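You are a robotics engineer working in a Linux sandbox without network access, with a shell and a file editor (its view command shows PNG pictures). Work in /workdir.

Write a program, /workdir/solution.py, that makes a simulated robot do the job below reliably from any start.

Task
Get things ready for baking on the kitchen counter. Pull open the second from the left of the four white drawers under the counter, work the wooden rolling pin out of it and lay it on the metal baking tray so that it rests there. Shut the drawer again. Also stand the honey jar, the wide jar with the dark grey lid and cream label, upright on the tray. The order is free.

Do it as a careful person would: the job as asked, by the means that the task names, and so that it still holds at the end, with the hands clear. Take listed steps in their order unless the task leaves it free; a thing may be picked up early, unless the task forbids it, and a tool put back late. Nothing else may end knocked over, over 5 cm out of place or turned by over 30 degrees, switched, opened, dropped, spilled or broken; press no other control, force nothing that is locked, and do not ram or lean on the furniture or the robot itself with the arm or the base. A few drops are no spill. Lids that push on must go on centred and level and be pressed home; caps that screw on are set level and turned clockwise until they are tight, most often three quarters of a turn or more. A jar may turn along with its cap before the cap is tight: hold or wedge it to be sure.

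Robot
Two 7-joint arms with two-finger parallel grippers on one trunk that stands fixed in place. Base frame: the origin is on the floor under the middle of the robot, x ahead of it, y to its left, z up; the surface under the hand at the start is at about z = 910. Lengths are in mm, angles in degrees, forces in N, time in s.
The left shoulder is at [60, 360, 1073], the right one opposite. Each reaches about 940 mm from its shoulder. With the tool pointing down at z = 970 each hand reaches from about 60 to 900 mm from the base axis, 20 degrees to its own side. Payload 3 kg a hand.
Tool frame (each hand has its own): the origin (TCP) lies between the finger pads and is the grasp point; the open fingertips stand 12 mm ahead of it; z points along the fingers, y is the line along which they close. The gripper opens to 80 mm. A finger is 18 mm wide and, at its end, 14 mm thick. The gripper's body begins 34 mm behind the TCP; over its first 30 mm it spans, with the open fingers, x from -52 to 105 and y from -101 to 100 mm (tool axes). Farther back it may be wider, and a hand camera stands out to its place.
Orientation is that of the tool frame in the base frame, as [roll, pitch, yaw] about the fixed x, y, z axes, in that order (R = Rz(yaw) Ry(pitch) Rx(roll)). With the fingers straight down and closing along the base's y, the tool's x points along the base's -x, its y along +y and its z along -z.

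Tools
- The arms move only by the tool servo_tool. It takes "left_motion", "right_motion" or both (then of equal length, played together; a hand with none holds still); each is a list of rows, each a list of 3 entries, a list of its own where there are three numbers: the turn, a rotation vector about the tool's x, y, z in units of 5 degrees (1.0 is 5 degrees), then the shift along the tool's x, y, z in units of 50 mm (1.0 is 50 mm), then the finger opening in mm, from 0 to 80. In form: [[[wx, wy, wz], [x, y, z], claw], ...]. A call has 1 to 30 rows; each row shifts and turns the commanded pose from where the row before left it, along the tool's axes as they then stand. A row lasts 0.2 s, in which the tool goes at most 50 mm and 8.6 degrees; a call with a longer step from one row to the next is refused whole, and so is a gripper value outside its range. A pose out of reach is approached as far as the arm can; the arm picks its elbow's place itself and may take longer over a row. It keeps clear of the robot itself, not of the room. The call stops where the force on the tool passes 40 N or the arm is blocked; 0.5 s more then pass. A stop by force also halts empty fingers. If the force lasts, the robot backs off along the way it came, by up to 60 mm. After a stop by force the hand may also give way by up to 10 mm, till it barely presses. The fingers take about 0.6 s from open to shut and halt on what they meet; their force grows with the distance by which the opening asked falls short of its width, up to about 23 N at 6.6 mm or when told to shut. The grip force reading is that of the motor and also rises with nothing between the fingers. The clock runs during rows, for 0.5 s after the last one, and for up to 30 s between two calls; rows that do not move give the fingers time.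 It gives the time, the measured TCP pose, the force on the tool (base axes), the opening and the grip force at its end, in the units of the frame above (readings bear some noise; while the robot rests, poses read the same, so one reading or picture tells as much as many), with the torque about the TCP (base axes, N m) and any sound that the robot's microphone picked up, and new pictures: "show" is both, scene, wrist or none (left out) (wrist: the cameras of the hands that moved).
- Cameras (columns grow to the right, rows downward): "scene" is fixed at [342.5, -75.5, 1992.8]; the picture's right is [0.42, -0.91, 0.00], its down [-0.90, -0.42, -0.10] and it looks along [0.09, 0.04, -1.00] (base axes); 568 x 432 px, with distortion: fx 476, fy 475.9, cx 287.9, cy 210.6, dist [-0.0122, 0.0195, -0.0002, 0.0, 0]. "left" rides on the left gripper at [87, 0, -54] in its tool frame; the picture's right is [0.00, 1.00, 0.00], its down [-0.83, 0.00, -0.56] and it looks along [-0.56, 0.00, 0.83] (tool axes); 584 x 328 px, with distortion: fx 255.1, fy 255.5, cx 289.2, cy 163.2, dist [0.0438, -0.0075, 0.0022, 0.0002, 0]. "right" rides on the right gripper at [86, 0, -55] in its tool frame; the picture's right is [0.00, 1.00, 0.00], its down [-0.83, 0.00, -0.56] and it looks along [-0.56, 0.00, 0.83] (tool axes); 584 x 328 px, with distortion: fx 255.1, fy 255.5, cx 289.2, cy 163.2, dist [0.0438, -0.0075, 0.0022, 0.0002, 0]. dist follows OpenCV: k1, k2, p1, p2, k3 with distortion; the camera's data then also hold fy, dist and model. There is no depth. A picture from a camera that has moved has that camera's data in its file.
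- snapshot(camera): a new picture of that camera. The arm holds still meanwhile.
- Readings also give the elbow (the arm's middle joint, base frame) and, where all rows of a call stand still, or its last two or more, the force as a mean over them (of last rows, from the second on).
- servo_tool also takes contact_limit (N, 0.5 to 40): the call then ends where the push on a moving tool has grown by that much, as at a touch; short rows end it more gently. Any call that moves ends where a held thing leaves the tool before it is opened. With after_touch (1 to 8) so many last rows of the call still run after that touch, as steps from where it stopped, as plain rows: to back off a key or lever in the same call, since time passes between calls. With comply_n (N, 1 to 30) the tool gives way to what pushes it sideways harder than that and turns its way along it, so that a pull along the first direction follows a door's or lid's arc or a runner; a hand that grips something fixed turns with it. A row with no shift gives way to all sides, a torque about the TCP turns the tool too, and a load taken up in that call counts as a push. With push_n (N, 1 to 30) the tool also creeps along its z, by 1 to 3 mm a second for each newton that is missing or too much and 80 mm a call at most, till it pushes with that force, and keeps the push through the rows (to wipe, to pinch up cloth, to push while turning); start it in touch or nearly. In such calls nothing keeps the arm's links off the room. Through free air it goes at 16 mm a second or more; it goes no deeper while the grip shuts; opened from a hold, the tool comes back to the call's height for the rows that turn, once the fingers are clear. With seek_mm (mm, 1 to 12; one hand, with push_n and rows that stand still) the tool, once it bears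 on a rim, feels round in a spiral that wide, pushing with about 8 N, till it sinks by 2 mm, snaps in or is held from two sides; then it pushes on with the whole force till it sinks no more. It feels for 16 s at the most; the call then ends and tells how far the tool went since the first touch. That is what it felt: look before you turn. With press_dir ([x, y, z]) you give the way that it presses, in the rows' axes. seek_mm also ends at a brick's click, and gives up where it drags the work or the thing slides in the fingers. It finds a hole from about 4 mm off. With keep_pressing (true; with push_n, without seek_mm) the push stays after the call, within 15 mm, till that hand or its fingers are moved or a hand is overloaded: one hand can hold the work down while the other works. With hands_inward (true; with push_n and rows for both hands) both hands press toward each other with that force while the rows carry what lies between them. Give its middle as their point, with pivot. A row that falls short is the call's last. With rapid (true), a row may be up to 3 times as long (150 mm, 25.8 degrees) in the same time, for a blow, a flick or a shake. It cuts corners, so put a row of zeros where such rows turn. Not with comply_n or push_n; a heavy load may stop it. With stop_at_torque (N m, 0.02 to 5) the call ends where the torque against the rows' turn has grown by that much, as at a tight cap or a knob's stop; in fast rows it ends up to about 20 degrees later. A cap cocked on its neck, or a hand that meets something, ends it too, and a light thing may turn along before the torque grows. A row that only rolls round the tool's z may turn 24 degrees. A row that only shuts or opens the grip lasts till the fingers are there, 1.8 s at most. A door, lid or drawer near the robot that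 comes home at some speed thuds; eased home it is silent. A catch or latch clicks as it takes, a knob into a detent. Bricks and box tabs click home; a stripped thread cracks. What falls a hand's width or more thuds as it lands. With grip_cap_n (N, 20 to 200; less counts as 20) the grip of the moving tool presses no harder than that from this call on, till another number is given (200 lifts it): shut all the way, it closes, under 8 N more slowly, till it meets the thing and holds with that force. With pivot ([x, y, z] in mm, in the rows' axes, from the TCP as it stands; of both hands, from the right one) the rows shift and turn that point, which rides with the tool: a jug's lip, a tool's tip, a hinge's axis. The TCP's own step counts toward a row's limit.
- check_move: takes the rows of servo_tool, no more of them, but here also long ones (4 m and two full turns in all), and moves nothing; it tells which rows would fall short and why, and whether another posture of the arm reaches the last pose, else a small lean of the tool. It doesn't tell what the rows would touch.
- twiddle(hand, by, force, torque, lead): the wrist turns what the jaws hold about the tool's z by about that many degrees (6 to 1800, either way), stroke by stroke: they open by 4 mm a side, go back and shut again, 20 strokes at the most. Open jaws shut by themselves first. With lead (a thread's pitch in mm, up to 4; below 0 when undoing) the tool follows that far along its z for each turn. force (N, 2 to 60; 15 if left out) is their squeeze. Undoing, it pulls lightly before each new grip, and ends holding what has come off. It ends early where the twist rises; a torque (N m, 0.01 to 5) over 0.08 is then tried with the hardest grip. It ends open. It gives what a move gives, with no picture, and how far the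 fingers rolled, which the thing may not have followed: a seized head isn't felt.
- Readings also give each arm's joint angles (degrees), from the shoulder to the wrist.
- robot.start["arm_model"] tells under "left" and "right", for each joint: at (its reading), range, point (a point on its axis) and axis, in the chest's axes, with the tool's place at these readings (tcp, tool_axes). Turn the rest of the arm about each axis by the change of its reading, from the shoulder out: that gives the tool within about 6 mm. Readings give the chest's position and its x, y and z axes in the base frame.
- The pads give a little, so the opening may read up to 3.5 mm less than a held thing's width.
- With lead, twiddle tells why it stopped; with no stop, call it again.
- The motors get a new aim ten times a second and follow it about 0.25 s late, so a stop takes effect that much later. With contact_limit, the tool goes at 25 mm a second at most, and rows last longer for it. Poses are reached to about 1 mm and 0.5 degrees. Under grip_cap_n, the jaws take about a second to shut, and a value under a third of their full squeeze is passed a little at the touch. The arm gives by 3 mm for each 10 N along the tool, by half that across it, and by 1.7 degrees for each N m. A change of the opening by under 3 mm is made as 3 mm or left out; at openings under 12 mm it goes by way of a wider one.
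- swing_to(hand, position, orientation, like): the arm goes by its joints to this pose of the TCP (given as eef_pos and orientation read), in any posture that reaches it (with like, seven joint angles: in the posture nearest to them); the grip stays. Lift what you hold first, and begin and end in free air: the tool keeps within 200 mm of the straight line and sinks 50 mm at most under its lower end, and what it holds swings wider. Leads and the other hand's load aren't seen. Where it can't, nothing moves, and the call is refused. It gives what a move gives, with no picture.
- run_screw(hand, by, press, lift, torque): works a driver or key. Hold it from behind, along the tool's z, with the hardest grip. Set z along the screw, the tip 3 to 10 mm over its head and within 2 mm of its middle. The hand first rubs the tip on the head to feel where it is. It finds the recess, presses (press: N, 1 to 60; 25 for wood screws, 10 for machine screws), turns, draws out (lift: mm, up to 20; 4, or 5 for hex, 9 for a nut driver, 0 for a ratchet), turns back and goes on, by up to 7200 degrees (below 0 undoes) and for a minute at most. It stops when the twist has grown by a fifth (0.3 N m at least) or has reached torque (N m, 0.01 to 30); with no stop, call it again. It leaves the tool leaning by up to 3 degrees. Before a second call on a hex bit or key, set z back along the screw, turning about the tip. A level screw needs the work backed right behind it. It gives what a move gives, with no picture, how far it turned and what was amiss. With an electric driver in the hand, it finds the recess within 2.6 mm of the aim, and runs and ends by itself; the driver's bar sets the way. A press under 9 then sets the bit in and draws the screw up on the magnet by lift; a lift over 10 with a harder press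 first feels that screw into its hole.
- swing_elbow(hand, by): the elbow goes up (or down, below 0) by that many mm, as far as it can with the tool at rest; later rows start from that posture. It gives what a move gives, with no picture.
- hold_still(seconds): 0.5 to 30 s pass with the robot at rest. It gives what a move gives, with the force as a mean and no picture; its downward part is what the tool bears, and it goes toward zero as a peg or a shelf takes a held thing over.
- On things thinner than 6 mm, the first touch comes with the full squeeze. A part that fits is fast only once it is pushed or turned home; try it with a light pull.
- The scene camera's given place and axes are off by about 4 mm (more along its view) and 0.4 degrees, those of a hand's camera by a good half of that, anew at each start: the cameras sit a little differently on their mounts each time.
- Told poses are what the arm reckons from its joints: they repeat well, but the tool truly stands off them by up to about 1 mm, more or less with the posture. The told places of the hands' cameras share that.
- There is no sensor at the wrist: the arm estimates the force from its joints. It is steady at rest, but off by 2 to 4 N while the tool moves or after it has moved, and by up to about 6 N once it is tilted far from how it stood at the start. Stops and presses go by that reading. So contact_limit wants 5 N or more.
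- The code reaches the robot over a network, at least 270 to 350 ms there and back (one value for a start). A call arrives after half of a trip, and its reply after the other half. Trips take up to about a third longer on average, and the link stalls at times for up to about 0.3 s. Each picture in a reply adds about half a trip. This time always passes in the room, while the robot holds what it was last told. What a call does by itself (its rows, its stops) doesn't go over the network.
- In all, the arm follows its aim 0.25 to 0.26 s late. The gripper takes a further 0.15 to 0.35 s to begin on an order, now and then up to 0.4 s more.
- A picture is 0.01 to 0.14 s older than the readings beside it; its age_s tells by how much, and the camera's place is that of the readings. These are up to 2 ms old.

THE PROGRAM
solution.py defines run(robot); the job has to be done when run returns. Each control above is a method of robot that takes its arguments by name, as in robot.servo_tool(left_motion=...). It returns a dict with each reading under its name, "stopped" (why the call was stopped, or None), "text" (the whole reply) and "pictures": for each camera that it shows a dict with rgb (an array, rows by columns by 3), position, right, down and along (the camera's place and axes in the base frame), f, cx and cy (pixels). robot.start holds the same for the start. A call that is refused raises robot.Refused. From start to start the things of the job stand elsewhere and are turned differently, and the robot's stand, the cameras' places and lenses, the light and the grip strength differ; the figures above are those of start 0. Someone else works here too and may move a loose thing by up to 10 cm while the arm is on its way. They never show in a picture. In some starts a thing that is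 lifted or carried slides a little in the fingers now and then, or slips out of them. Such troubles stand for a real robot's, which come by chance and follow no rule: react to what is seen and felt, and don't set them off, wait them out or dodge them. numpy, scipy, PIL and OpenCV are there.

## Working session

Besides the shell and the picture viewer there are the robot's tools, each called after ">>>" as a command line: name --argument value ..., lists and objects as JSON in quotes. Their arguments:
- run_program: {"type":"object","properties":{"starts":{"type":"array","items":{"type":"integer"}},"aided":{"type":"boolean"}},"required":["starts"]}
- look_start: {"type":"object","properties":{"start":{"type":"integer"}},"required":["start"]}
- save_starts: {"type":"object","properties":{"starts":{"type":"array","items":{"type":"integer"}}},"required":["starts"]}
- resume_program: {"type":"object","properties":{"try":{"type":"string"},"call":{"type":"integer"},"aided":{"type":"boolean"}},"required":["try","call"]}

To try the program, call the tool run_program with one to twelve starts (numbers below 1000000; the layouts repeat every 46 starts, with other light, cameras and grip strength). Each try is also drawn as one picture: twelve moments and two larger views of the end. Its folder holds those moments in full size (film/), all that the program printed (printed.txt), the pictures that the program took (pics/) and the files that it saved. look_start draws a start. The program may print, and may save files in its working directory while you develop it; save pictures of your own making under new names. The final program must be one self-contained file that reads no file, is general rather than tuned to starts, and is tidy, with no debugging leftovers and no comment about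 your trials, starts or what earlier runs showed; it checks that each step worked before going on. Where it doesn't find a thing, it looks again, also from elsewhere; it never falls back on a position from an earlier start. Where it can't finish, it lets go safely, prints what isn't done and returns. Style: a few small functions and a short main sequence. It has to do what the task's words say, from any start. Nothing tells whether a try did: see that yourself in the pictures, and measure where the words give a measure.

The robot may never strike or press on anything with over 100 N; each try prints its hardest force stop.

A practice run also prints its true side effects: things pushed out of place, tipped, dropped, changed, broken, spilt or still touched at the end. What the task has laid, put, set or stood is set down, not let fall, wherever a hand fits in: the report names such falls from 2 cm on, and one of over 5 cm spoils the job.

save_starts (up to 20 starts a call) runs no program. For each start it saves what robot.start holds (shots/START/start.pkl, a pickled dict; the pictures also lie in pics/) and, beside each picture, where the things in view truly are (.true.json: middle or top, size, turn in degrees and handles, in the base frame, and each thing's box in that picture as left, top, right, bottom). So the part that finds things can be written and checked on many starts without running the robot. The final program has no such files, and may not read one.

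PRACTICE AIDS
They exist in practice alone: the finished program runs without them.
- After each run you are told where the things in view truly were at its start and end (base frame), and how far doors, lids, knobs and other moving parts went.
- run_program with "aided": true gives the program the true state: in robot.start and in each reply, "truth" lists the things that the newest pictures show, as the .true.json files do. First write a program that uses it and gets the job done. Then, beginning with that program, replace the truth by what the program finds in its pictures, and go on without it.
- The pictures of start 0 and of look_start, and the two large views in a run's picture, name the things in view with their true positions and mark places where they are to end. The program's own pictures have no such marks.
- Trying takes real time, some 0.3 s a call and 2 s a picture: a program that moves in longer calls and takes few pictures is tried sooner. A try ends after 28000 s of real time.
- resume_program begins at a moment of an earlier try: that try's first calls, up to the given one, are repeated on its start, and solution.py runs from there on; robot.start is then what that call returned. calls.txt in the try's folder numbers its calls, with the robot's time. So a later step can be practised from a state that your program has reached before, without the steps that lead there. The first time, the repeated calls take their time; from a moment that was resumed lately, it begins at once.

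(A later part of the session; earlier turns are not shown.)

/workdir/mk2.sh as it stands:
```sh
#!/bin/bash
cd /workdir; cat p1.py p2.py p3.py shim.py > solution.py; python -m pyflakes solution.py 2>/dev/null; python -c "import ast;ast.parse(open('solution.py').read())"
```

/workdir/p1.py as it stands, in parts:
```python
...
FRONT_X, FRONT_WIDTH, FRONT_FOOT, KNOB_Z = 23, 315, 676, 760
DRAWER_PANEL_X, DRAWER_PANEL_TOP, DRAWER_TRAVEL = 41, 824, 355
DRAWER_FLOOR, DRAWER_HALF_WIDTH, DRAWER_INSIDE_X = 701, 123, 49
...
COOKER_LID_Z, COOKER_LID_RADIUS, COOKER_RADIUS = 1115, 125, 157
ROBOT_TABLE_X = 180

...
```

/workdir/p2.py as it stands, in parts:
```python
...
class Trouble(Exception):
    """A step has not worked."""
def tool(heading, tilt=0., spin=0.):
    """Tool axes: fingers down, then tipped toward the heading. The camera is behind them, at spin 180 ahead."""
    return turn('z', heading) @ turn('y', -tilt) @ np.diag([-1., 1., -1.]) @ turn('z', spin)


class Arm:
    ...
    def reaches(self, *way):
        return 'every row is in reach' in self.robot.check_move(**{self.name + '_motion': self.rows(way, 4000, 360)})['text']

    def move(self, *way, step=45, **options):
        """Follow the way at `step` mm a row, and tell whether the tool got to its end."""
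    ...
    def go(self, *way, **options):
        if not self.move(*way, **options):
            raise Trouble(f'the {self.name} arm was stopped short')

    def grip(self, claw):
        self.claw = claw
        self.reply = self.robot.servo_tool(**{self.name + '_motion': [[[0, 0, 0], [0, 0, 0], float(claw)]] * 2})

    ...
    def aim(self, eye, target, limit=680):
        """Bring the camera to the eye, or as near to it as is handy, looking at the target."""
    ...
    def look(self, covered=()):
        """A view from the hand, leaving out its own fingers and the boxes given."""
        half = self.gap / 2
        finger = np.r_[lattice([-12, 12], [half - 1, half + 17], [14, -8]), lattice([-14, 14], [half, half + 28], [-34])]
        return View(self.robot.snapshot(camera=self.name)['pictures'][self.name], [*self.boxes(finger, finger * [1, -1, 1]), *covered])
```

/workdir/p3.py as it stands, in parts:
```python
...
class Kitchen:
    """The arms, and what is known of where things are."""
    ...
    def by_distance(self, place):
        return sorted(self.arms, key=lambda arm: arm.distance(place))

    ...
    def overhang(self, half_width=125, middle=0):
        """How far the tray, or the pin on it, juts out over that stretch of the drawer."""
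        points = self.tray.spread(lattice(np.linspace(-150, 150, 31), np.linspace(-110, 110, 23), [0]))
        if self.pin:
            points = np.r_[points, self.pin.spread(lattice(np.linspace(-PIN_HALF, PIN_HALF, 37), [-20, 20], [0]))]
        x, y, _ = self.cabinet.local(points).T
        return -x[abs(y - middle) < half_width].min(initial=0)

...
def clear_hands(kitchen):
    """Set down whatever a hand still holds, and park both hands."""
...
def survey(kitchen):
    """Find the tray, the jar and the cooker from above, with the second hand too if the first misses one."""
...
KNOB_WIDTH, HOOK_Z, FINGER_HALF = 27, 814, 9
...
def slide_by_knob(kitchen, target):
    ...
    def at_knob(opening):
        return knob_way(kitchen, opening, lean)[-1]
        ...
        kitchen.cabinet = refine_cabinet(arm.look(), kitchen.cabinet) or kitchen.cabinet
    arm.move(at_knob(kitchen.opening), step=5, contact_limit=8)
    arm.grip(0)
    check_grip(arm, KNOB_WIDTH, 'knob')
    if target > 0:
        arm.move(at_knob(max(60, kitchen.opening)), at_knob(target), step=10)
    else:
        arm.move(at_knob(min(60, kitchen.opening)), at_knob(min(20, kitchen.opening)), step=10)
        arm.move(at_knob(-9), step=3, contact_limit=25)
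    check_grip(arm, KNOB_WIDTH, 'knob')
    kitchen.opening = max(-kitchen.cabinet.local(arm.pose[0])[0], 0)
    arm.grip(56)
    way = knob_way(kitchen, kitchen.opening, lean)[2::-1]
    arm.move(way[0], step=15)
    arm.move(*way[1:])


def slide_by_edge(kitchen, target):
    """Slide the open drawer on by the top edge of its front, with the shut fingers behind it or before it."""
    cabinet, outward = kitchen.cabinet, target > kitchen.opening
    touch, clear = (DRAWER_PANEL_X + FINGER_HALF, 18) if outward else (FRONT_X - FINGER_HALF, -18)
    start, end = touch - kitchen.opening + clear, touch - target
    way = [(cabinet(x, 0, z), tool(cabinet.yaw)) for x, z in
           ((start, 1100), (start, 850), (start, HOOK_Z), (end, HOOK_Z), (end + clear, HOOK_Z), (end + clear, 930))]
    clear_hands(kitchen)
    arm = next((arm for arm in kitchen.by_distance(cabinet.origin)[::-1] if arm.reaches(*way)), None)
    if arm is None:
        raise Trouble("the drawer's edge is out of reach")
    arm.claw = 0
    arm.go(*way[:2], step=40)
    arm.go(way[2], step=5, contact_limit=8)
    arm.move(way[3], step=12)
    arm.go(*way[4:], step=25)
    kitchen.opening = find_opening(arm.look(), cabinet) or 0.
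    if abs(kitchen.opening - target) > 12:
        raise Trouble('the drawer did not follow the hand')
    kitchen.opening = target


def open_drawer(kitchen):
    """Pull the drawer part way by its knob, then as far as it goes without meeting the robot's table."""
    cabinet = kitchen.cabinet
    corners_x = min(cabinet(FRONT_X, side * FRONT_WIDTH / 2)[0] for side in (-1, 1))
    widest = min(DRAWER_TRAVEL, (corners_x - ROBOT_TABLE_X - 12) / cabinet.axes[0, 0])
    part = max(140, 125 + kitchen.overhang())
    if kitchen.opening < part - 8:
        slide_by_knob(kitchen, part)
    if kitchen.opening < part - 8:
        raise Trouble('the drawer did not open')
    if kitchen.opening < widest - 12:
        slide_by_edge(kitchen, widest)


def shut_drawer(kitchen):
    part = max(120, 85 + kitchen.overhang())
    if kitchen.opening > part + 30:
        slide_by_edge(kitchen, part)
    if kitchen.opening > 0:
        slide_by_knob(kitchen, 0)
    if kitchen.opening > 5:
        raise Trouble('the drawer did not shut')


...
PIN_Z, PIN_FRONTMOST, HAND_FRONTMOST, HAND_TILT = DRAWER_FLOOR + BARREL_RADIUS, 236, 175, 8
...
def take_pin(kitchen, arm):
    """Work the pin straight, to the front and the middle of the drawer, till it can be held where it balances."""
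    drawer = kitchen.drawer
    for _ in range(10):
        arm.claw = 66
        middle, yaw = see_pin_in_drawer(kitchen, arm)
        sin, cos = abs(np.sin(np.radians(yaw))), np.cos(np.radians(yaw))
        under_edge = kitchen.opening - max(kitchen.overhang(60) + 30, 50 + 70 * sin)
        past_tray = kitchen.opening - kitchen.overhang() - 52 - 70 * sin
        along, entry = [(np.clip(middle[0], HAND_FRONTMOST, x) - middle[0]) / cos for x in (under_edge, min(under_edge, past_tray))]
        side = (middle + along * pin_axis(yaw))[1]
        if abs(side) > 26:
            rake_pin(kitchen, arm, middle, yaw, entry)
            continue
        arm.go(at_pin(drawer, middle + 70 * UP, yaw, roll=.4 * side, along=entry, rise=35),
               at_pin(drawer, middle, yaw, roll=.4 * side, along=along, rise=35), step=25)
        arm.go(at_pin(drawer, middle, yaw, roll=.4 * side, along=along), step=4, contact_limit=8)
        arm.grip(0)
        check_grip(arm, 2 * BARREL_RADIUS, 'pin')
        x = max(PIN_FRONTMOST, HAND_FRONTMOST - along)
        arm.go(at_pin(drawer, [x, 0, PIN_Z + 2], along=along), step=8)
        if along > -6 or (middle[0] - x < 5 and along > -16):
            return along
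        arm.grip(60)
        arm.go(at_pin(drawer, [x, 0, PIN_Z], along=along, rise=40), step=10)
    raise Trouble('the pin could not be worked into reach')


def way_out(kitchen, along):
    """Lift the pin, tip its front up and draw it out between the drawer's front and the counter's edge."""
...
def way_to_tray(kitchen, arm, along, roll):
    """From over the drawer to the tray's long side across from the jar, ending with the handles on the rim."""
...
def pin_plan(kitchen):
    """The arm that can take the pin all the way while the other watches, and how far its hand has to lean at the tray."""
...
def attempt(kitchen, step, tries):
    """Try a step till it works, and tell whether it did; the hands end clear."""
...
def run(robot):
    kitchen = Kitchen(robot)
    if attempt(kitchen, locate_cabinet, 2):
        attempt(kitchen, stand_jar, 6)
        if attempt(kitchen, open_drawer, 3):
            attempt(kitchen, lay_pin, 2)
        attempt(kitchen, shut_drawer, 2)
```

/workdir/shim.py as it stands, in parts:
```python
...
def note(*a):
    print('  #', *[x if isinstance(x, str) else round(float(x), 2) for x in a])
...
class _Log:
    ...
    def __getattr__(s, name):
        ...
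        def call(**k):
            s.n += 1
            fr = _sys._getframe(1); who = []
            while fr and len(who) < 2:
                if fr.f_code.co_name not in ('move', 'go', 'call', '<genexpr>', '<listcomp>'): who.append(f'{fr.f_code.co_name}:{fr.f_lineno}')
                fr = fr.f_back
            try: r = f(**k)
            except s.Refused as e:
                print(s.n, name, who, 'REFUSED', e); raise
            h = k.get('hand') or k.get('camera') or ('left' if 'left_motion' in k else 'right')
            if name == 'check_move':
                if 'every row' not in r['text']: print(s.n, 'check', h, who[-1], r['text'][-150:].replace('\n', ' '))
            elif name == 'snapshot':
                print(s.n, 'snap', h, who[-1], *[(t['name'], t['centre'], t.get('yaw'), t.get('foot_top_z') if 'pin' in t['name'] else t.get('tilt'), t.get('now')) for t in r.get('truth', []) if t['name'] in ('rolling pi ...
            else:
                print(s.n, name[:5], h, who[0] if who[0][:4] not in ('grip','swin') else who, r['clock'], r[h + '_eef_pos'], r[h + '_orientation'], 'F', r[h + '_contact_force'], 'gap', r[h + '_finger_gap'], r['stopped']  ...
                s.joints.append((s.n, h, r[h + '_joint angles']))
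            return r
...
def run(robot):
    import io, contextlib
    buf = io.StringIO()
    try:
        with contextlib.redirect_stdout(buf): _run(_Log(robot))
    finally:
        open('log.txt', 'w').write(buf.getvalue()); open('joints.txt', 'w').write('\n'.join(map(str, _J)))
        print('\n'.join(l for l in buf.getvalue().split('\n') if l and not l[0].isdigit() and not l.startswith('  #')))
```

```bash
cd /workdir; python - <<'E'
import re
p=open('p1.py').read()
p=p.replace("DRAWER_TRAVEL = 41, 824, 355","DRAWER_TRAVEL = 41, 824, 358").replace("ROBOT_TABLE_X = 180","ROBOT_TABLE_X = 160")
open('p1.py','w').write(p)
p=open('p3.py').read()
p=p.replace("ROBOT_TABLE_X - 12)","ROBOT_TABLE_X - 9)")
p=p.replace("""        arm.move(at_knob(-9), step=3, contact_limit=25)""","""        arm.move(at_knob(-13), step=3, contact_limit=25)""")
p=p.replace("""    if kitchen.opening > 5:
        raise Trouble('the drawer did not shut')
""","""    if kitchen.opening > 11:
        raise Trouble('the drawer did not shut')
""")
p=p.replace("""        under_edge = kitchen.opening - max(kitchen.overhang(60) + 30, 50 + 70 * sin)
""","""        under_edge = min(max(kitchen.opening - kitchen.overhang(160) - 85, PIN_FRONTMOST), kitchen.opening - 50 - 70 * sin)
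""")
p=p.replace("""        if attempt(kitchen, open_drawer, 3):
            attempt(kitchen, lay_pin, 2)
        attempt(kitchen, shut_drawer, 2)""","""        if attempt(kitchen, open_drawer, 3) and attempt(kitchen, lay_pin, 2):
            attempt(kitchen, shut_drawer, 2)""")
open('p3.py','w').write(p)
p=open('shim.py').read()
p=p.replace("""            try: r = f(**k)
""","""            fr = _sys._getframe(1)
            while fr and 'kitchen' not in fr.f_locals: fr = fr.f_back
            if fr:
                K = fr.f_locals['kitchen']
                _S.append((s.n, {k_: [*map(float, v.origin[:2]), float(v.yaw)] if isinstance(v, Frame) else np.asarray(v).tolist() for k_, v in vars(K).items() if k_ not in ('robot', 'arms')}, [float(a.claw) for a in K.arms]))
            try: r = f(**k)
""").replace("_J = []","_J, _S = [], []").replace("open('joints.txt'","open('state.txt', 'w').write('\\n'.join(map(str, _S))); open('joints.txt'")
open('shim.py','w').write(p)
E
./mk2.sh
```

```text
(no output)
```

>>> run_program --starts '[0,8,33,17,7,25,26,18,23,29,15,30]' --aided true

```text
start 0: the program ran to its end; ended at 208 s after 91 calls; force stops 0; side effects: none; picture: runs/020_start0/film.png
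truly, at the start (base frame, mm): second counter drawer middle [671.0, 163.0, 731.0], slid to 0.0 (shut 0.0, open 370.0); baking tray middle [623.0, 52.0, 922.0], turned -44.0 degrees; jar of honey middle [864.0, -160.0, 962.0], turned 19.0 degrees; rice cooker lid middle [840.0, -440.0, 1135.0], turned -90.0 degrees; rice cooker lever middle [683.0, -462.0, 974.0], slid to -0.0 (shut 0.0, open 16.0); rice cooker pot middle [840.0, -440.0, 1033.0], turned -90.0 degrees; rice cooker middle [834.0, -441.0, 1005.0], turned -82.0 degrees; jug of lemonade middle [943.0, 290.0, 995.0], turned 110.0 degrees
truly, at the end (base frame, mm): second counter drawer middle [352.0, 162.0, 731.0], slid to 319.2 (shut 0.0, open 370.0); rolling pin middle [583.0, 26.0, 946.0], turned -135.0 degrees; baking tray middle [623.0, 52.0, 922.0], turned -45.0 degrees; jar of honey middle [722.0, 26.0, 966.0], turned 68.0 degrees
truly, parts that move: second counter drawer slides from 0 (shut) to 370 (open) mm: 0 at the start, 0 to 319.2 on the way, 319.2 at the end; rice cooker lever slides from 0 (shut) to 16 (open) mm: -0 at the start, -0 to -0 on the way, -0 at the end; third counter drawer slides from 0 (shut) to 370 (open) mm: 0 at the start, 0 to 0 on the way, 0 at the end; first counter drawer slides from 0 (shut) to 370 (open) mm: 0 at the start, 0 to 0 on the way, 0 at the end; second counter door turns from 0 (shut) to 100 (open) degrees: 0 at the start, 0 to 0 on the way, 0 at the end
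shut_drawer: the drawer's edge is out of reach
shut_drawer: the drawer's edge is out of reach

start 8: the program ran to its end; ended at 334 s after 143 calls; force stops 0; side effects: none; picture: runs/020_start8/film.png
truly, at the start (base frame, mm): second counter drawer middle [671.0, 112.0, 731.0], slid to 0.0 (shut 0.0, open 370.0); baking tray middle [622.0, -84.0, 922.0], turned -75.0 degrees; jar of honey middle [853.0, -182.0, 962.0], turned 78.0 degrees; jug of lemonade middle [943.0, 240.0, 995.0], turned 110.0 degrees; rice cooker lever middle [683.0, -512.0, 974.0], slid to -0.0 (shut 0.0, open 16.0); rice cooker lid middle [840.0, -490.0, 1135.0], turned -90.0 degrees; cumin jar middle [880.0, -80.0, 955.0], turned -75.0 degrees; bottle of vanilla essence middle [900.0, 0.0, 965.0], turned -75.0 degrees; tin of peas middle [970.0, 105.0, 952.0], turned -75.0 degrees; bottle of soy sauce middle [960.0, -210.0, 1027.0], turned -75.0 degrees; rice cooker pot middle [840.0, -490.0, 1033.0], turned -90.0 degrees; rice cooker middle [834.0, -491.0, 1005.0], turned -82.0 degrees
truly, at the end (base frame, mm): second counter drawer middle [671.0, 112.0, 731.0], slid to 0.1 (shut 0.0, open 370.0); rolling pin middle [578.0, -88.0, 946.0], turned -164.0 degrees; baking tray middle [622.0, -84.0, 922.0], turned -75.0 degrees; jar of honey middle [699.0, -156.0, 966.0], turned 81.0 degrees; rice cooker lever middle [683.0, -512.0, 974.0], slid to -0.0 (shut 0.0, open 16.0)
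truly, parts that move: second counter drawer slides from 0 (shut) to 370 (open) mm: 0 at the start, 0 to 324.9 on the way, 0.1 at the end; rice cooker lever slides from 0 (shut) to 16 (open) mm: -0 at the start, -0 to -0 on the way, -0 at the end; third counter drawer slides from 0 (shut) to 370 (open) mm: 0 at the start, 0 to 0 on the way, 0 at the end; first counter drawer slides from 0 (shut) to 370 (open) mm: 0 at the start, 0 to 0 on the way, 0 at the end; second counter door turns from 0 (shut) to 100 (open) degrees: 0 at the start, 0 to 0 on the way, 0 at the end
stand_jar: the right arm was stopped short
stand_jar: the right arm was stopped short

start 33: the program ran to its end; ended at 246 s after 110 calls; force stops 0; side effects: none; picture: runs/020_start33/film.png
truly, at the start (base frame, mm): second counter drawer middle [660.0, -359.0, 731.0], slid to 0.0 (shut 0.0, open 370.0); baking tray middle [521.0, -380.0, 922.0], turned 140.0 degrees; jar of honey middle [567.0, -686.0, 962.0], turned 147.0 degrees; rice cooker lid middle [354.0, -905.0, 1135.0], turned -135.0 degrees; rice cooker lever middle [227.0, -810.0, 974.0], slid to -0.0 (shut 0.0, open 16.0); rice cooker pot middle [354.0, -905.0, 1033.0], turned -135.0 degrees; cumin jar middle [672.0, -643.0, 955.0], turned -120.0 degrees; rice cooker middle [349.0, -901.0, 1005.0], turned -127.0 degrees; bottle of soy sauce middle [637.0, -792.0, 1027.0], turned -120.0 degrees; jar of instant coffee middle [714.0, -714.0, 972.0], turned -120.0 degrees; bottle of vanilla essence middle [743.0, -601.0, 965.0], turned -120.0 degrees; third counter drawer middle [437.0, -582.0, 731.0], slid to 0.0 (shut 0.0, open 370.0)
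truly, at the end (base frame, mm): second counter drawer middle [660.0, -359.0, 731.0], slid to 0.1 (shut 0.0, open 370.0); rolling pin middle [543.0, -342.0, 946.0], turned -132.0 degrees; baking tray middle [521.0, -380.0, 922.0], turned 140.0 degrees; jar of honey middle [561.0, -485.0, 966.0], turned 165.0 degrees; rice cooker lid middle [354.0, -905.0, 1135.0], turned -135.0 degrees; rice cooker lever middle [227.0, -810.0, 974.0], slid to -0.0 (shut 0.0, open 16.0)
truly, parts that move: second counter drawer slides from 0 (shut) to 370 (open) mm: 0 at the start, 0 to 361.3 on the way, 0.1 at the end; rice cooker lever slides from 0 (shut) to 16 (open) mm: -0 at the start, -0 to -0 on the way, -0 at the end; third counter drawer slides from 0 (shut) to 370 (open) mm: 0 at the start, 0 to 0 on the way, 0 at the end; first counter drawer slides from 0 (shut) to 370 (open) mm: 0 at the start, 0 to 0 on the way, 0 at the end; second counter door turns from 0 (shut) to 100 (open) degrees: 0 at the start, 0 to 0 on the way, 0 at the end

start 17: the program ran to its end; ended at 312 s after 141 calls; force stops 0; side effects: none; picture: runs/020_start17/film.png
truly, at the start (base frame, mm): second counter drawer middle [660.0, -430.0, 731.0], slid to 0.0 (shut 0.0, open 370.0); baking tray middle [509.0, -505.0, 922.0], turned 57.0 degrees; jar of honey middle [586.0, -763.0, 962.0], turned 42.0 degrees; cumin jar middle [672.0, -714.0, 955.0], turned -120.0 degrees; bottle of vanilla essence middle [743.0, -672.0, 965.0], turned -120.0 degrees
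truly, at the end (base frame, mm): second counter drawer middle [660.0, -430.0, 731.0], slid to 0.2 (shut 0.0, open 370.0); rolling pin middle [476.0, -472.0, 946.0], turned 146.0 degrees; baking tray middle [509.0, -505.0, 922.0], turned 57.0 degrees; jar of honey middle [502.0, -612.0, 966.0], turned 77.0 degrees
truly, parts that move: second counter drawer slides from 0 (shut) to 370 (open) mm: 0 at the start, 0 to 356.3 on the way, 0.2 at the end; rice cooker lever slides from 0 (shut) to 16 (open) mm: -0 at the start, -0 to -0 on the way, -0 at the end; third counter drawer slides from 0 (shut) to 370 (open) mm: 0 at the start, 0 to 0 on the way, 0 at the end; first counter drawer slides from 0 (shut) to 370 (open) mm: 0 at the start, 0 to 0 on the way, 0 at the end; second counter door turns from 0 (shut) to 100 (open) degrees: 0 at the start, 0 to 0 on the way, 0 at the end
stand_jar: the jar is not where it was

start 7: the program ran to its end; ended at 250 s after 109 calls; force stops 0; side effects: none; picture: runs/020_start7/film.png
truly, at the start (base frame, mm): second counter drawer middle [660.0, -430.0, 731.0], slid to 0.0 (shut 0.0, open 370.0); baking tray middle [588.0, -491.0, 922.0], turned -138.0 degrees; jar of honey middle [530.0, -802.0, 962.0], turned 152.0 degrees
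truly, at the end (base frame, mm): second counter drawer middle [660.0, -430.0, 731.0], slid to -0.0 (shut 0.0, open 370.0); rolling pin middle [566.0, -453.0, 946.0], turned -48.0 degrees; baking tray middle [588.0, -491.0, 922.0], turned -138.0 degrees; jar of honey middle [558.0, -594.0, 966.0], turned -150.0 degrees
truly, parts that move: second counter drawer slides from 0 (shut) to 370 (open) mm: 0 at the start, 0 to 360.2 on the way, -0 at the end; rice cooker lever slides from 0 (shut) to 16 (open) mm: -0 at the start, -0 to -0 on the way, -0 at the end; left sliding window slides from 0 (shut) to 800 (open) mm: 0 at the start, 0 to 0 on the way, 0 at the end; third counter drawer slides from 0 (shut) to 370 (open) mm: 0 at the start, 0 to 0 on the way, 0 at the end; first counter drawer slides from 0 (shut) to 370 (open) mm: 0 at the start, 0 to 0 on the way, 0 at the end; second counter door turns from 0 (shut) to 100 (open) degrees: 0 at the start, 0 to 0 on the way, 0 at the end

start 25: the program ran to its end; ended at 212 s after 100 calls; force stops 0; side effects: none; picture: runs/020_start25/film.png
truly, at the start (base frame, mm): second counter drawer middle [671.0, 163.0, 731.0], slid to 0.0 (shut 0.0, open 370.0); baking tray middle [665.0, -84.0, 922.0], turned -93.0 degrees; jar of honey middle [846.0, -152.0, 962.0], turned -130.0 degrees; rice cooker lever middle [683.0, -462.0, 974.0], slid to -0.0 (shut 0.0, open 16.0); rice cooker lid middle [840.0, -440.0, 1135.0], turned -90.0 degrees; rice cooker pot middle [840.0, -440.0, 1033.0], turned -90.0 degrees; rice cooker middle [834.0, -441.0, 1005.0], turned -82.0 degrees; jug of lemonade middle [943.0, 290.0, 995.0], turned 110.0 degrees; bottle of soy sauce middle [960.0, -160.0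, 1027.0], turned -75.0 degrees; cumin jar middle [880.0, -30.0, 955.0], turned -75.0 degrees
truly, at the end (base frame, mm): second counter drawer middle [346.0, 162.0, 731.0], slid to 324.6 (shut 0.0, open 370.0); rolling pin middle [626.0, -71.0, 946.0], turned -3.0 degrees; baking tray middle [665.0, -84.0, 922.0], turned -93.0 degrees; jar of honey middle [716.0, -184.0, 966.0], turned -126.0 degrees
truly, parts that move: second counter drawer slides from 0 (shut) to 370 (open) mm: 0 at the start, 0 to 324.7 on the way, 324.6 at the end; rice cooker lever slides from 0 (shut) to 16 (open) mm: -0 at the start, -0 to -0 on the way, -0 at the end; third counter drawer slides from 0 (shut) to 370 (open) mm: 0 at the start, 0 to 0 on the way, 0 at the end; first counter drawer slides from 0 (shut) to 370 (open) mm: 0 at the start, 0 to 0 on the way, 0 at the end; second counter door turns from 0 (shut) to 100 (open) degrees: 0 at the start, 0 to 0 on the way, 0 at the end
shut_drawer: the drawer's edge is out of reach
shut_drawer: the drawer's edge is out of reach

start 26: the program ran to its end; ended at 276 s after 122 calls; force stops 0; side effects: none; picture: runs/020_start26/film.png
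truly, at the start (base frame, mm): second counter drawer middle [671.0, 13.0, 731.0], slid to 0.0 (shut 0.0, open 370.0); baking tray middle [634.0, -102.0, 922.0], turned 155.0 degrees; jar of honey middle [870.0, -298.0, 962.0], turned 171.0 degrees; jug of lemonade middle [943.0, 140.0, 995.0], turned 110.0 degrees; rice cooker lever middle [683.0, -612.0, 974.0], slid to -0.0 (shut 0.0, open 16.0); cumin jar middle [880.0, -180.0, 955.0], turned -75.0 degrees; rice cooker lid middle [840.0, -590.0, 1135.0], turned -90.0 degrees; tin of peas middle [970.0, 5.0, 952.0], turned -75.0 degrees; bottle of vanilla essence middle [900.0, -100.0, 965.0], turned -75.0 degrees; third counter drawer middle [671.0, -302.0, 731.0], slid to 0.0 (shut 0.0, open 370.0); bottle of soy sauce middle [960.0, -310.0, 1027.0], turned -75.0 degrees; rice cooker pot middle [840.0, -590.0, 1033.0], turned -90.0 degrees
truly, at the end (base frame, mm): second counter drawer middle [671.0, 13.0, 731.0], slid to 0.0 (shut 0.0, open 370.0); rolling pin middle [609.0, -134.0, 946.0], turned 65.0 degrees; baking tray middle [634.0, -102.0, 922.0], turned 155.0 degrees; jar of honey middle [743.0, -87.0, 966.0], turned -171.0 degrees
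truly, parts that move: second counter drawer slides from 0 (shut) to 370 (open) mm: 0 at the start, 0 to 323.4 on the way, 0 at the end; rice cooker lever slides from 0 (shut) to 16 (open) mm: -0 at the start, -0 to -0 on the way, -0 at the end; third counter drawer slides from 0 (shut) to 370 (open) mm: 0 at the start, 0 to 0 on the way, 0 at the end; first counter drawer slides from 0 (shut) to 370 (open) mm: 0 at the start, 0 to 0 on the way, 0 at the end; second counter door turns from 0 (shut) to 100 (open) degrees: 0 at the start, 0 to 0 on the way, 0 at the end
lay_pin: the right arm was stopped short

start 18: the program ran to its end; ended at 206 s after 100 calls; force stops 0; side effects: none; picture: runs/020_start18/film.png
truly, at the start (base frame, mm): second counter drawer middle [721.0, 212.0, 731.0], slid to 0.0 (shut 0.0, open 370.0); baking tray middle [738.0, 6.0, 922.0], turned -91.0 degrees; jar of honey middle [907.0, -83.0, 962.0], turned 71.0 degrees
truly, at the end (base frame, mm): second counter drawer middle [367.0, 212.0, 731.0], slid to 353.7 (shut 0.0, open 370.0); rolling pin middle [695.0, 15.0, 946.0], turned 179.0 degrees; baking tray middle [738.0, 6.0, 922.0], turned -91.0 degrees; jar of honey middle [792.0, -89.0, 966.0], turned 74.0 degrees
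truly, parts that move: second counter drawer slides from 0 (shut) to 370 (open) mm: 0 at the start, 0 to 353.7 on the way, 353.7 at the end; rice cooker lever slides from 0 (shut) to 16 (open) mm: -0 at the start, -0 to -0 on the way, -0 at the end; third counter drawer slides from 0 (shut) to 370 (open) mm: 0 at the start, 0 to 0 on the way, 0 at the end; first counter drawer slides from 0 (shut) to 370 (open) mm: 0 at the start, 0 to 0 on the way, 0 at the end; second counter door turns from 0 (shut) to 100 (open) degrees: 0 at the start, 0 to 0 on the way, 0 at the end
shut_drawer: the drawer's edge is out of reach
shut_drawer: the drawer's edge is out of reach

start 23: the program ran to its end; ended at 260 s after 113 calls; force stops 0; side effects: none; picture: runs/020_start23/film.png
truly, at the start (base frame, mm): second counter drawer middle [771.0, 113.0, 731.0], slid to 0.0 (shut 0.0, open 370.0); baking tray middle [700.0, -64.0, 922.0], turned 121.0 degrees; jar of honey middle [963.0, -169.0, 962.0], turned -11.0 degrees; rice cooker lever middle [783.0, -512.0, 974.0], slid to -0.0 (shut 0.0, open 16.0); rice cooker lid middle [940.0, -490.0, 1135.0], turned -90.0 degrees; rice cooker pot middle [940.0, -490.0, 1033.0], turned -90.0 degrees
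truly, at the end (base frame, mm): second counter drawer middle [771.0, 113.0, 731.0], slid to -0.0 (shut 0.0, open 370.0); rolling pin middle [658.0, -86.0, 946.0], turned 30.0 degrees; baking tray middle [700.0, -64.0, 922.0], turned 121.0 degrees; jar of honey middle [793.0, -118.0, 966.0], turned -5.0 degrees
truly, parts that move: second counter drawer slides from 0 (shut) to 370 (open) mm: 0 at the start, 0 to 356.4 on the way, -0 at the end; rice cooker lever slides from 0 (shut) to 16 (open) mm: -0 at the start, -0 to -0 on the way, -0 at the end; third counter drawer slides from 0 (shut) to 370 (open) mm: 0 at the start, 0 to 0 on the way, 0 at the end; first counter drawer slides from 0 (shut) to 370 (open) mm: 0 at the start, 0 to 0 on the way, 0 at the end; second counter door turns from 0 (shut) to 100 (open) degrees: 0 at the start, 0 to 0 on the way, 0 at the end

start 29: the program ran to its end; ended at 242 s after 105 calls; force stops 0; side effects: none; picture: runs/020_start29/film.png
truly, at the start (base frame, mm): second counter drawer middle [721.0, -38.0, 731.0], slid to 0.0 (shut 0.0, open 370.0); baking tray middle [693.0, -199.0, 922.0], turned -23.0 degrees; jar of honey middle [930.0, -310.0, 962.0], turned -75.0 degrees; rice cooker lever middle [733.0, -662.0, 974.0], slid to -0.0 (shut 0.0, open 16.0)
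truly, at the end (base frame, mm): second counter drawer middle [721.0, -38.0, 731.0], slid to -0.0 (shut 0.0, open 370.0); rolling pin middle [701.0, -156.0, 946.0], turned -113.0 degrees; baking tray middle [693.0, -199.0, 922.0], turned -23.0 degrees; jar of honey middle [752.0, -284.0, 966.0], turned -75.0 degrees
truly, parts that move: second counter drawer slides from 0 (shut) to 370 (open) mm: 0 at the start, 0 to 355 on the way, -0 at the end; rice cooker lever slides from 0 (shut) to 16 (open) mm: -0 at the start, -0 to -0 on the way, -0 at the end; third counter drawer slides from 0 (shut) to 370 (open) mm: 0 at the start, 0 to 0 on the way, 0 at the end; first counter drawer slides from 0 (shut) to 370 (open) mm: 0 at the start, 0 to 0 on the way, 0 at the end; second counter door turns from 0 (shut) to 100 (open) degrees: 0 at the start, 0 to 0 on the way, 0 at the end

start 15: the program ran to its end; ended at 266 s after 113 calls; force stops 0; side effects: none; picture: runs/020_start15/film.png
truly, at the start (base frame, mm): second counter drawer middle [771.0, 13.0, 731.0], slid to 0.0 (shut 0.0, open 370.0); baking tray middle [727.0, -157.0, 922.0], turned -140.0 degrees; jar of honey middle [980.0, -260.0, 962.0], turned -75.0 degrees
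truly, at the end (base frame, mm): second counter drawer middle [771.0, 13.0, 731.0], slid to -0.0 (shut 0.0, open 370.0); rolling pin middle [696.0, -130.0, 946.0], turned 129.0 degrees; baking tray middle [727.0, -157.0, 922.0], turned -141.0 degrees; jar of honey middle [839.0, -142.0, 966.0], turned -66.0 degrees
truly, parts that move: second counter drawer slides from 0 (shut) to 370 (open) mm: 0 at the start, 0 to 352.3 on the way, -0 at the end; rice cooker lever slides from 0 (shut) to 16 (open) mm: -0 at the start, -0 to -0 on the way, -0 at the end; third counter drawer slides from 0 (shut) to 370 (open) mm: 0 at the start, 0 to 0 on the way, 0 at the end; first counter drawer slides from 0 (shut) to 370 (open) mm: 0 at the start, 0 to 0 on the way, 0 at the end; second counter door turns from 0 (shut) to 100 (open) degrees: 0 at the start, 0 to 0 on the way, 0 at the end

start 30: the program ran to its end; ended at 180 s after 81 calls; force stops 0; side effects: none; picture: runs/020_start30/film.png
truly, at the start (base frame, mm): second counter drawer middle [721.0, 212.0, 731.0], slid to 0.0 (shut 0.0, open 370.0); baking tray middle [693.0, 107.0, 922.0], turned 167.0 degrees; jar of honey middle [826.0, -103.0, 962.0], turned -133.0 degrees; cumin jar middle [930.0, 20.0, 955.0], turned -75.0 degrees; rice cooker lever middle [733.0, -412.0, 974.0], slid to -0.0 (shut 0.0, open 16.0); rice cooker lid middle [890.0, -390.0, 1135.0], turned -90.0 degrees; bottle of soy sauce middle [1010.0, -110.0, 1027.0], turned -75.0 degrees; bottle of vanilla essence middle [950.0, 100.0, 965.0], turned -75.0 degrees
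truly, at the end (base frame, mm): second counter drawer middle [367.0, 212.0, 731.0], slid to 353.9 (shut 0.0, open 370.0); rolling pin middle [694.0, 151.0, 946.0], turned -103.0 degrees; baking tray middle [693.0, 107.0, 922.0], turned 166.0 degrees; jar of honey middle [768.0, 34.0, 966.0], turned -123.0 degrees
truly, parts that move: second counter drawer slides from 0 (shut) to 370 (open) mm: 0 at the start, 0 to 354 on the way, 353.9 at the end; rice cooker lever slides from 0 (shut) to 16 (open) mm: -0 at the start, -0 to -0 on the way, -0 at the end; third counter drawer slides from 0 (shut) to 370 (open) mm: 0 at the start, 0 to 0 on the way, 0 at the end; first counter drawer slides from 0 (shut) to 370 (open) mm: 0 at the start, 0 to 0 on the way, 0 at the end; second counter door turns from 0 (shut) to 100 (open) degrees: 0 at the start, 0 to 0 on the way, 0 at the end
shut_drawer: the drawer's edge is out of reach
shut_drawer: the drawer's edge is out of reach
```

```bash
cd /workdir; for s in 0 25 18 30; do grep -h "check" runs/020_start$s/log.txt | tail -2 | cut -c1-250; done; echo; python lg.py 020_start8 16 75 | grep -v -E "aim|survey|# (tray|cooker)|withdraw|park"; echo; python lg.py 020_start26 55 100| grep -v -E "aim|withdraw|park"; echo;  python lg.py 020_start17 16 60 | grep -v -E "aim|survey|# (tray|cooker)|withdraw|park"
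```

```text
90 check right slide_by_edge:684 l short: row 2, 3, 4 (row 2: the arm would meet the robot's body; short by 248.0 mm and 0.0 degrees; another posture of the arm reaches the last pose)
91 check left slide_by_edge:684 row 2, 3, 4 (row 2: joint 2, 4 at its end (1 is at the shoulder); short by 141.0 mm and 0.0 degrees; another posture of the arm reaches the last pose)
99 check right slide_by_edge:684 : row 1, 2, 3, 4, 5, 6 (row 1: the arm would meet the robot's body; short by 6.0 mm and 0.0 degrees; another posture of the arm reaches the last pose)
100 check left slide_by_edge:684 row 2, 3, 4 (row 2: joint 2, 4 at its end (1 is at the shoulder); short by 140.0 mm and 0.0 degrees; another posture of the arm reaches the last pose)
99 check right slide_by_edge:684 t: row 2, 3, 4, 5, 6 (row 2: the arm would meet the robot's body; short by 240.0 mm and 0.0 degrees; another posture of the arm reaches the last pose)
100 check left slide_by_edge:684 t: row 2, 3, 4, 5, 6 (row 2: the arm would meet the robot's body; short by 194.0 mm and 0.0 degrees; another posture of the arm reaches the last pose)
80 check right slide_by_edge:684 t: row 2, 3, 4, 5, 6 (row 2: the arm would meet the robot's body; short by 240.0 mm and 0.0 degrees; another posture of the arm reaches the last pose)
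81 check left slide_by_edge:684  2, 3, 4, 5, 6 (row 2: joint 4 at its end (1 is at the shoulder); short by 190.0 mm and 0.0 degrees; another posture of the arm reaches the last pose)

17 R pick_jar 35 [793 -198 1057] [-180 -51 12] F [1 0 -3] gap 80
18 snap R follow_jar (drawer [671 112 731] 0) (tray [622 -84 922] -75 0) (jar [853 -182 962] 78 0)
  # jar 0.97
19 R pick_jar 40 [850 -185 1004] [180 -51 13] F [1 -1 -2] gap 80
20 R [g pick_jar] 42 [850 -184 1004] [179 -51 13] F [2 0 -2] gap 68
21 R pick_jar 44 [810 -194 1046] [-180 -51 12] F [0 0 -3] gap 32 stopped in row 8 (R hand): the held thing L the tool
stand_jar: the R arm was stopped short
22 R [g clear_hands] 46 [810 -194 1046] [-180 -51 12] F [0 0 -4] gap 51
  # jar 0.91
34 swing R [pick_jar] 76 [689 -216 1242] [180 -50 13] F [1 -1 -2] gap 51
35 snap R follow_jar
  # jar 0.97
  # heading 12.49 12.49 50.08 17.27
37 R pick_jar 79 [782 -200 1057] [180 -50 13] F [-1 0 -2] gap 80
38 snap R follow_jar
  # jar 0.97
39 R pick_jar 84 [840 -186 1004] [-180 -50 13] F [2 1 -3] gap 80
40 R [g pick_jar] 86 [840 -185 1004] [180 -50 13] F [2 1 -2] gap 67
41 R pick_jar 88 [836 -188 1046] [-180 -50 12] F [-1 -1 -2] gap 17 stopped in row 5 (R hand): the held thing L the tool
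stand_jar: the R arm was stopped short
42 R [g clear_hands] 89 [836 -188 1046] [-180 -50 12] F [0 0 -1] gap 35
  # jar 0.92
54 swing R [pick_jar] 119 [687 -216 1242] [-180 -50 13] F [0 0 -3] gap 35
55 snap R follow_jar
  # jar 0.97
  # heading 12.52 12.52 49.99 17.92
57 R pick_jar 123 [782 -200 1058] [180 -50 12] F [0 0 -4] gap 80
58 snap R follow_jar
  # jar 0.97
59 R pick_jar 128 [840 -186 1004] [180 -50 12] F [2 -1 -2] gap 80
60 R [g pick_jar] 130 [840 -187 1004] [180 -50 13] F [1 1 -3] gap 67
61 R pick_jar 133 [771 -202 1045] [180 -50 13] F [1 0 -7] gap 67
  # heading 17.75 17.75 49.99 87.91
63 R put_jar 135 [698 -157 1047] [-180 -50 17] F [0 0 -7] gap 67
64 snap L tray_has_moved (jar [699 -155 1005] 81 1)
65 R set_down 141 [697 -156 1008] [180 -50 18] F [-1 -1 -6] gap 67 stopped in row 23 (R hand): touch
66 R [g put_jar] 142 [696 -157 1009] [180 -50 18] F [0 -1 -2] gap 80
67 R put_jar 145 [647 -173 1059] [-180 -50 18] F [0 0 -2] gap 80
68 snap R follow_jar (jar [699 -156 966] 81 0)
  # jar 0.88
  # knob L -15.0
74 L slide_by_knob 161 [387 101 802] [161 48 166] F [0 0 3] gap 56
75 snap L slide_by_knob
  # front -3.76 -2.24 0.0 2.63

55 R see_pin_in_drawer 124 [317 10 998] [-180 -10 180] F [-3 -1 0] gap 66
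56 snap R see_pin_in_drawer (drawer [348 12 731] 323) (pin [403 20 724] 115 [695 753]) (tray [634 -102 922] 155 0) (jar [743 -87 966] -171 0)
57 R see_pin_in_drawer 126 [316 11 891] [180 0 180] F [-2 -1 -1] gap 66
58 snap R see_pin_in_drawer
  # pin 257.5 13.5 724.0 24.39 0.0 0.83
59 R take_pin 129 [380 14 759] [179 8 -156] F [-2 -2 2] gap 66
60 R take_pin 132 [381 14 726] [179 8 -155] F [-1 1 1] gap 66
61 R [g take_pin] 134 [382 14 726] [178 8 -156] F [-1 1 0] gap 45
62 R take_pin 138 [357 11 727] [180 8 -180] F [0 -1 -1] gap 45
63 R [g take_pin] 140 [357 10 727] [180 8 -180] F [-2 -2 0] gap 60
64 R take_pin 142 [357 10 765] [180 8 -180] F [-1 1 0] gap 60
65 R see_pin_in_drawer 144 [315 10 1000] [180 -10 180] F [0 -1 -1] gap 66
66 snap R see_pin_in_drawer (pin [380 12 724] 90 [693 755])
67 R see_pin_in_drawer 146 [314 10 890] [180 0 -180] F [-1 0 2] gap 66
68 snap R see_pin_in_drawer
  # pin 235.0 4.5 724.0 0.39 0.0 0.88
69 R take_pin 149 [380 14 759] [178 8 -180] F [-2 1 0] gap 66
70 R take_pin 152 [380 14 726] [178 8 -180] F [-2 0 2] gap 66
71 R [g take_pin] 154 [380 14 726] [178 8 -180] F [-1 1 3] gap 45
72 R take_pin 155 [381 11 726] [180 8 -180] F [-1 1 -4] gap 45
73 R lay_pin 158 [382 11 788] [-180 6 -180] F [-2 -1 0] gap 35 stopped in row 13 (R hand): the held thing L the tool
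lay_pin: the R arm was stopped short
74 R [g clear_hands] 160 [382 11 788] [-180 6 -180] F [-2 -1 0] gap 53
  # pin plan R 0.0
82 R see_pin_in_drawer 178 [315 11 1002] [180 -10 -180] F [-2 0 0] gap 66
83 snap R see_pin_in_drawer (pin [380 9 724] 90 [699 749])
84 R see_pin_in_drawer 180 [315 10 890] [180 0 180] F [-1 -2 -1] gap 66
85 snap R see_pin_in_drawer
  # pin 233.8 2.22 724.0 0.36 0.0 0.88
86 R take_pin 184 [378 13 759] [179 8 -180] F [-1 0 1] gap 66
87 R take_pin 186 [380 13 726] [179 8 -180] F [-1 0 1] gap 66
88 R [g take_pin] 188 [380 12 726] [179 8 -180] F [-1 0 1] gap 45
89 R take_pin 189 [380 11 726] [-180 8 -180] F [-2 -1 -4] gap 45
90 R lay_pin 196 [343 10 830] [180 -4 -180] F [0 0 -4] gap 45
91 R lay_pin 200 [272 10 845] [180 -4 -180] F [0 -1 -4] gap 45
92 R lay_pin 203 [272 10 993] [180 8 -180] F [-1 0 -5] gap 45
93 R lay_pin 207 [610 -135 992] [-180 8 155] F [-1 0 -3] gap 45
94 snap L tray_has_moved (pin [609 -135 985] 65 [954 1015])
  # tray 0.26 0.28
95 R set_down 213 [609 -135 953] [-180 8 155] F [-1 1 -2] gap 45 stopped in row 23 (R hand): touch
96 R [g lay_pin] 215 [609 -135 953] [180 8 155] F [-1 1 1] gap 58
97 R lay_pin 217 [609 -135 993] [180 8 155] F [-2 0 0] gap 58
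100 snap L lay_pin (pin [609 -134 946] 65 [920 972])

  # jar 0.98
18 swing R [pick_jar] 38 [482 -682 1270] [-180 -39 -37] F [0 1 1] gap 80
19 snap R follow_jar
  # jar 0.99
  # heading -37.53 -37.53 38.71 33.21
21 R pick_jar 41 [546 -733 1068] [-180 -39 -38] F [2 1 3] gap 80
22 snap R follow_jar (jar [516 -764 963] 41 1)
  # jar 0.23
stand_jar: the jar is not where it was
  # jar 0.99
34 swing R [pick_jar] 69 [411 -677 1271] [180 -38 -42] F [0 0 0] gap 80
35 snap R follow_jar
  # jar 0.99
  # heading -42.33 -66.33 38.0 7.92
37 R pick_jar 72 [483 -718 1069] [180 -38 -66] F [-1 1 0] gap 80
38 snap R follow_jar
  # jar 0.99
39 R pick_jar 77 [503 -762 1004] [-180 -38 -66] F [2 3 1] gap 80
40 R [g pick_jar] 79 [503 -762 1004] [-180 -38 -66] F [2 2 1] gap 68
41 R pick_jar 82 [475 -698 1045] [-180 -38 -67] F [2 1 -2] gap 68
  # heading -29.69 -29.69 38.0 118.29
43 R put_jar 85 [499 -610 1046] [180 -38 -30] F [1 -1 -4] gap 68
44 snap L tray_has_moved (jar [501 -611 1004] 76 0)
45 R set_down 91 [500 -610 1008] [180 -38 -29] F [0 0 -2] gap 68 stopped in row 22 (R hand): touch
46 R [g put_jar] 92 [500 -610 1008] [180 -38 -29] F [0 0 0] gap 80
47 R put_jar 94 [461 -589 1069] [-180 -38 -30] F [2 1 -1] gap 80
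48 snap R follow_jar (jar [502 -612 966] 77 0)
  # jar 0.87
  # knob R 15.0
54 R slide_by_knob 110 [470 -221 803] [-161 48 150] F [0 2 1] gap 56
55 snap R slide_by_knob
  # front 1.76 -1.74 0.0 2.63
56 R slide_by_knob 115 [516 -288 759] [-153 54 157] F [2 2 2] gap 56
57 R [g slide_by_knob] 116 [517 -287 759] [-154 54 157] F [2 3 0] gap 26
58 R slide_by_knob 120 [419 -189 760] [-160 41 148] F [8 3 3] gap 26
59 R [g slide_by_knob] 123 [419 -189 760] [-160 41 148] F [2 1 0] gap 56
60 R slide_by_knob 124 [423 -179 803] [-164 34 144] F [2 1 -1] gap 56
```

```bash
cd /workdir; python - <<'E'
p=open('p3.py').read()
old=p[p.index("def slide_by_edge"):p.index("    arm.claw = 0\n    arm.go(*way[:2], step=40)")]
new='''def slide_by_edge(kitchen, target):
    """Slide the open drawer on by the top edge of its front, with the shut fingers behind it or before it."""
    cabinet, outward = kitchen.cabinet, target > kitchen.opening
    touch, clear = (DRAWER_PANEL_X + FINGER_HALF, 18) if outward else (FRONT_X - FINGER_HALF, -18)
    start, end = touch - kitchen.opening + clear, touch - target
    places = (start, 1100), (start, 850), (start, HOOK_Z), (end, HOOK_Z), (end + clear, HOOK_Z), (end + clear, 930)
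    clear_hands(kitchen)
    for y, arm in itertools.product((0, -60, 60, -120, 120), kitchen.by_distance(cabinet.origin)[::-1]):
        way = [(cabinet(x, y, z), tool(cabinet.yaw)) for x, z in places]
        if arm.reaches(*way):
            break
    else:
        raise Trouble("the drawer's edge is out of reach")
    note('edge', arm.name, y)
'''
p=p.replace(old,new)
p=p.replace("part = max(120, 85 + kitchen.overhang())","part = max(120, 85 + kitchen.overhang(230))")
open('p3.py','w').write(p)
E
cat > e11.py <<'E'

from scipy.spatial.transform import Slerp
def between(a, b, t):
    return a[0] + (b[0] - a[0]) * t, Slerp([0, 1], Rotation.from_matrix([a[1], b[1]]))(t).as_matrix()
def run(robot):
    kitchen = Kitchen(robot)
    rng = np.random.default_rng(int(abs(sum(robot.start['left_eef_pos'])) * 10))
    attempt(kitchen, locate_cabinet, 2); attempt(kitchen, stand_jar, 4); attempt(kitchen, open_drawer, 3)
    arm, roll = pin_plan(kitchen)
    along = take_pin(kitchen, arm)
    way = [*way_out(kitchen, along), *way_to_tray(kitchen, arm, along, roll)[:2]]
    k = rng.choice([3, 4, 4, 5, 5, 6, 6, 6]); t = rng.uniform(.15, .95)
    print('drop', k, round(t, 2))
    if arm.move(*way[:min(k, 4)], *[], step=8) and (k <= 4 or arm.move(*way[4:k], step=20)):
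        if k == 3: arm.move(between(way[2], way[3], t), step=8)
        else: arm.move(between(way[k - 1], way[k], t), step=20)
    arm.grip(70)
    robot.hold_still(seconds=2)
    clear_hands(kitchen)
    survey(kitchen)
    clear_hands(kitchen)
    d = kitchen.drawer
    for x, y in ((70, -90), (70, 90), (180, 0)):
        arm.aim(d(x, y, 1180), d(x + 130, y / 3, 800))
        arm.look()
E
cat p1.py p2.py p3.py e11.py shim.py > solution.py
```

```text
(no output)
```

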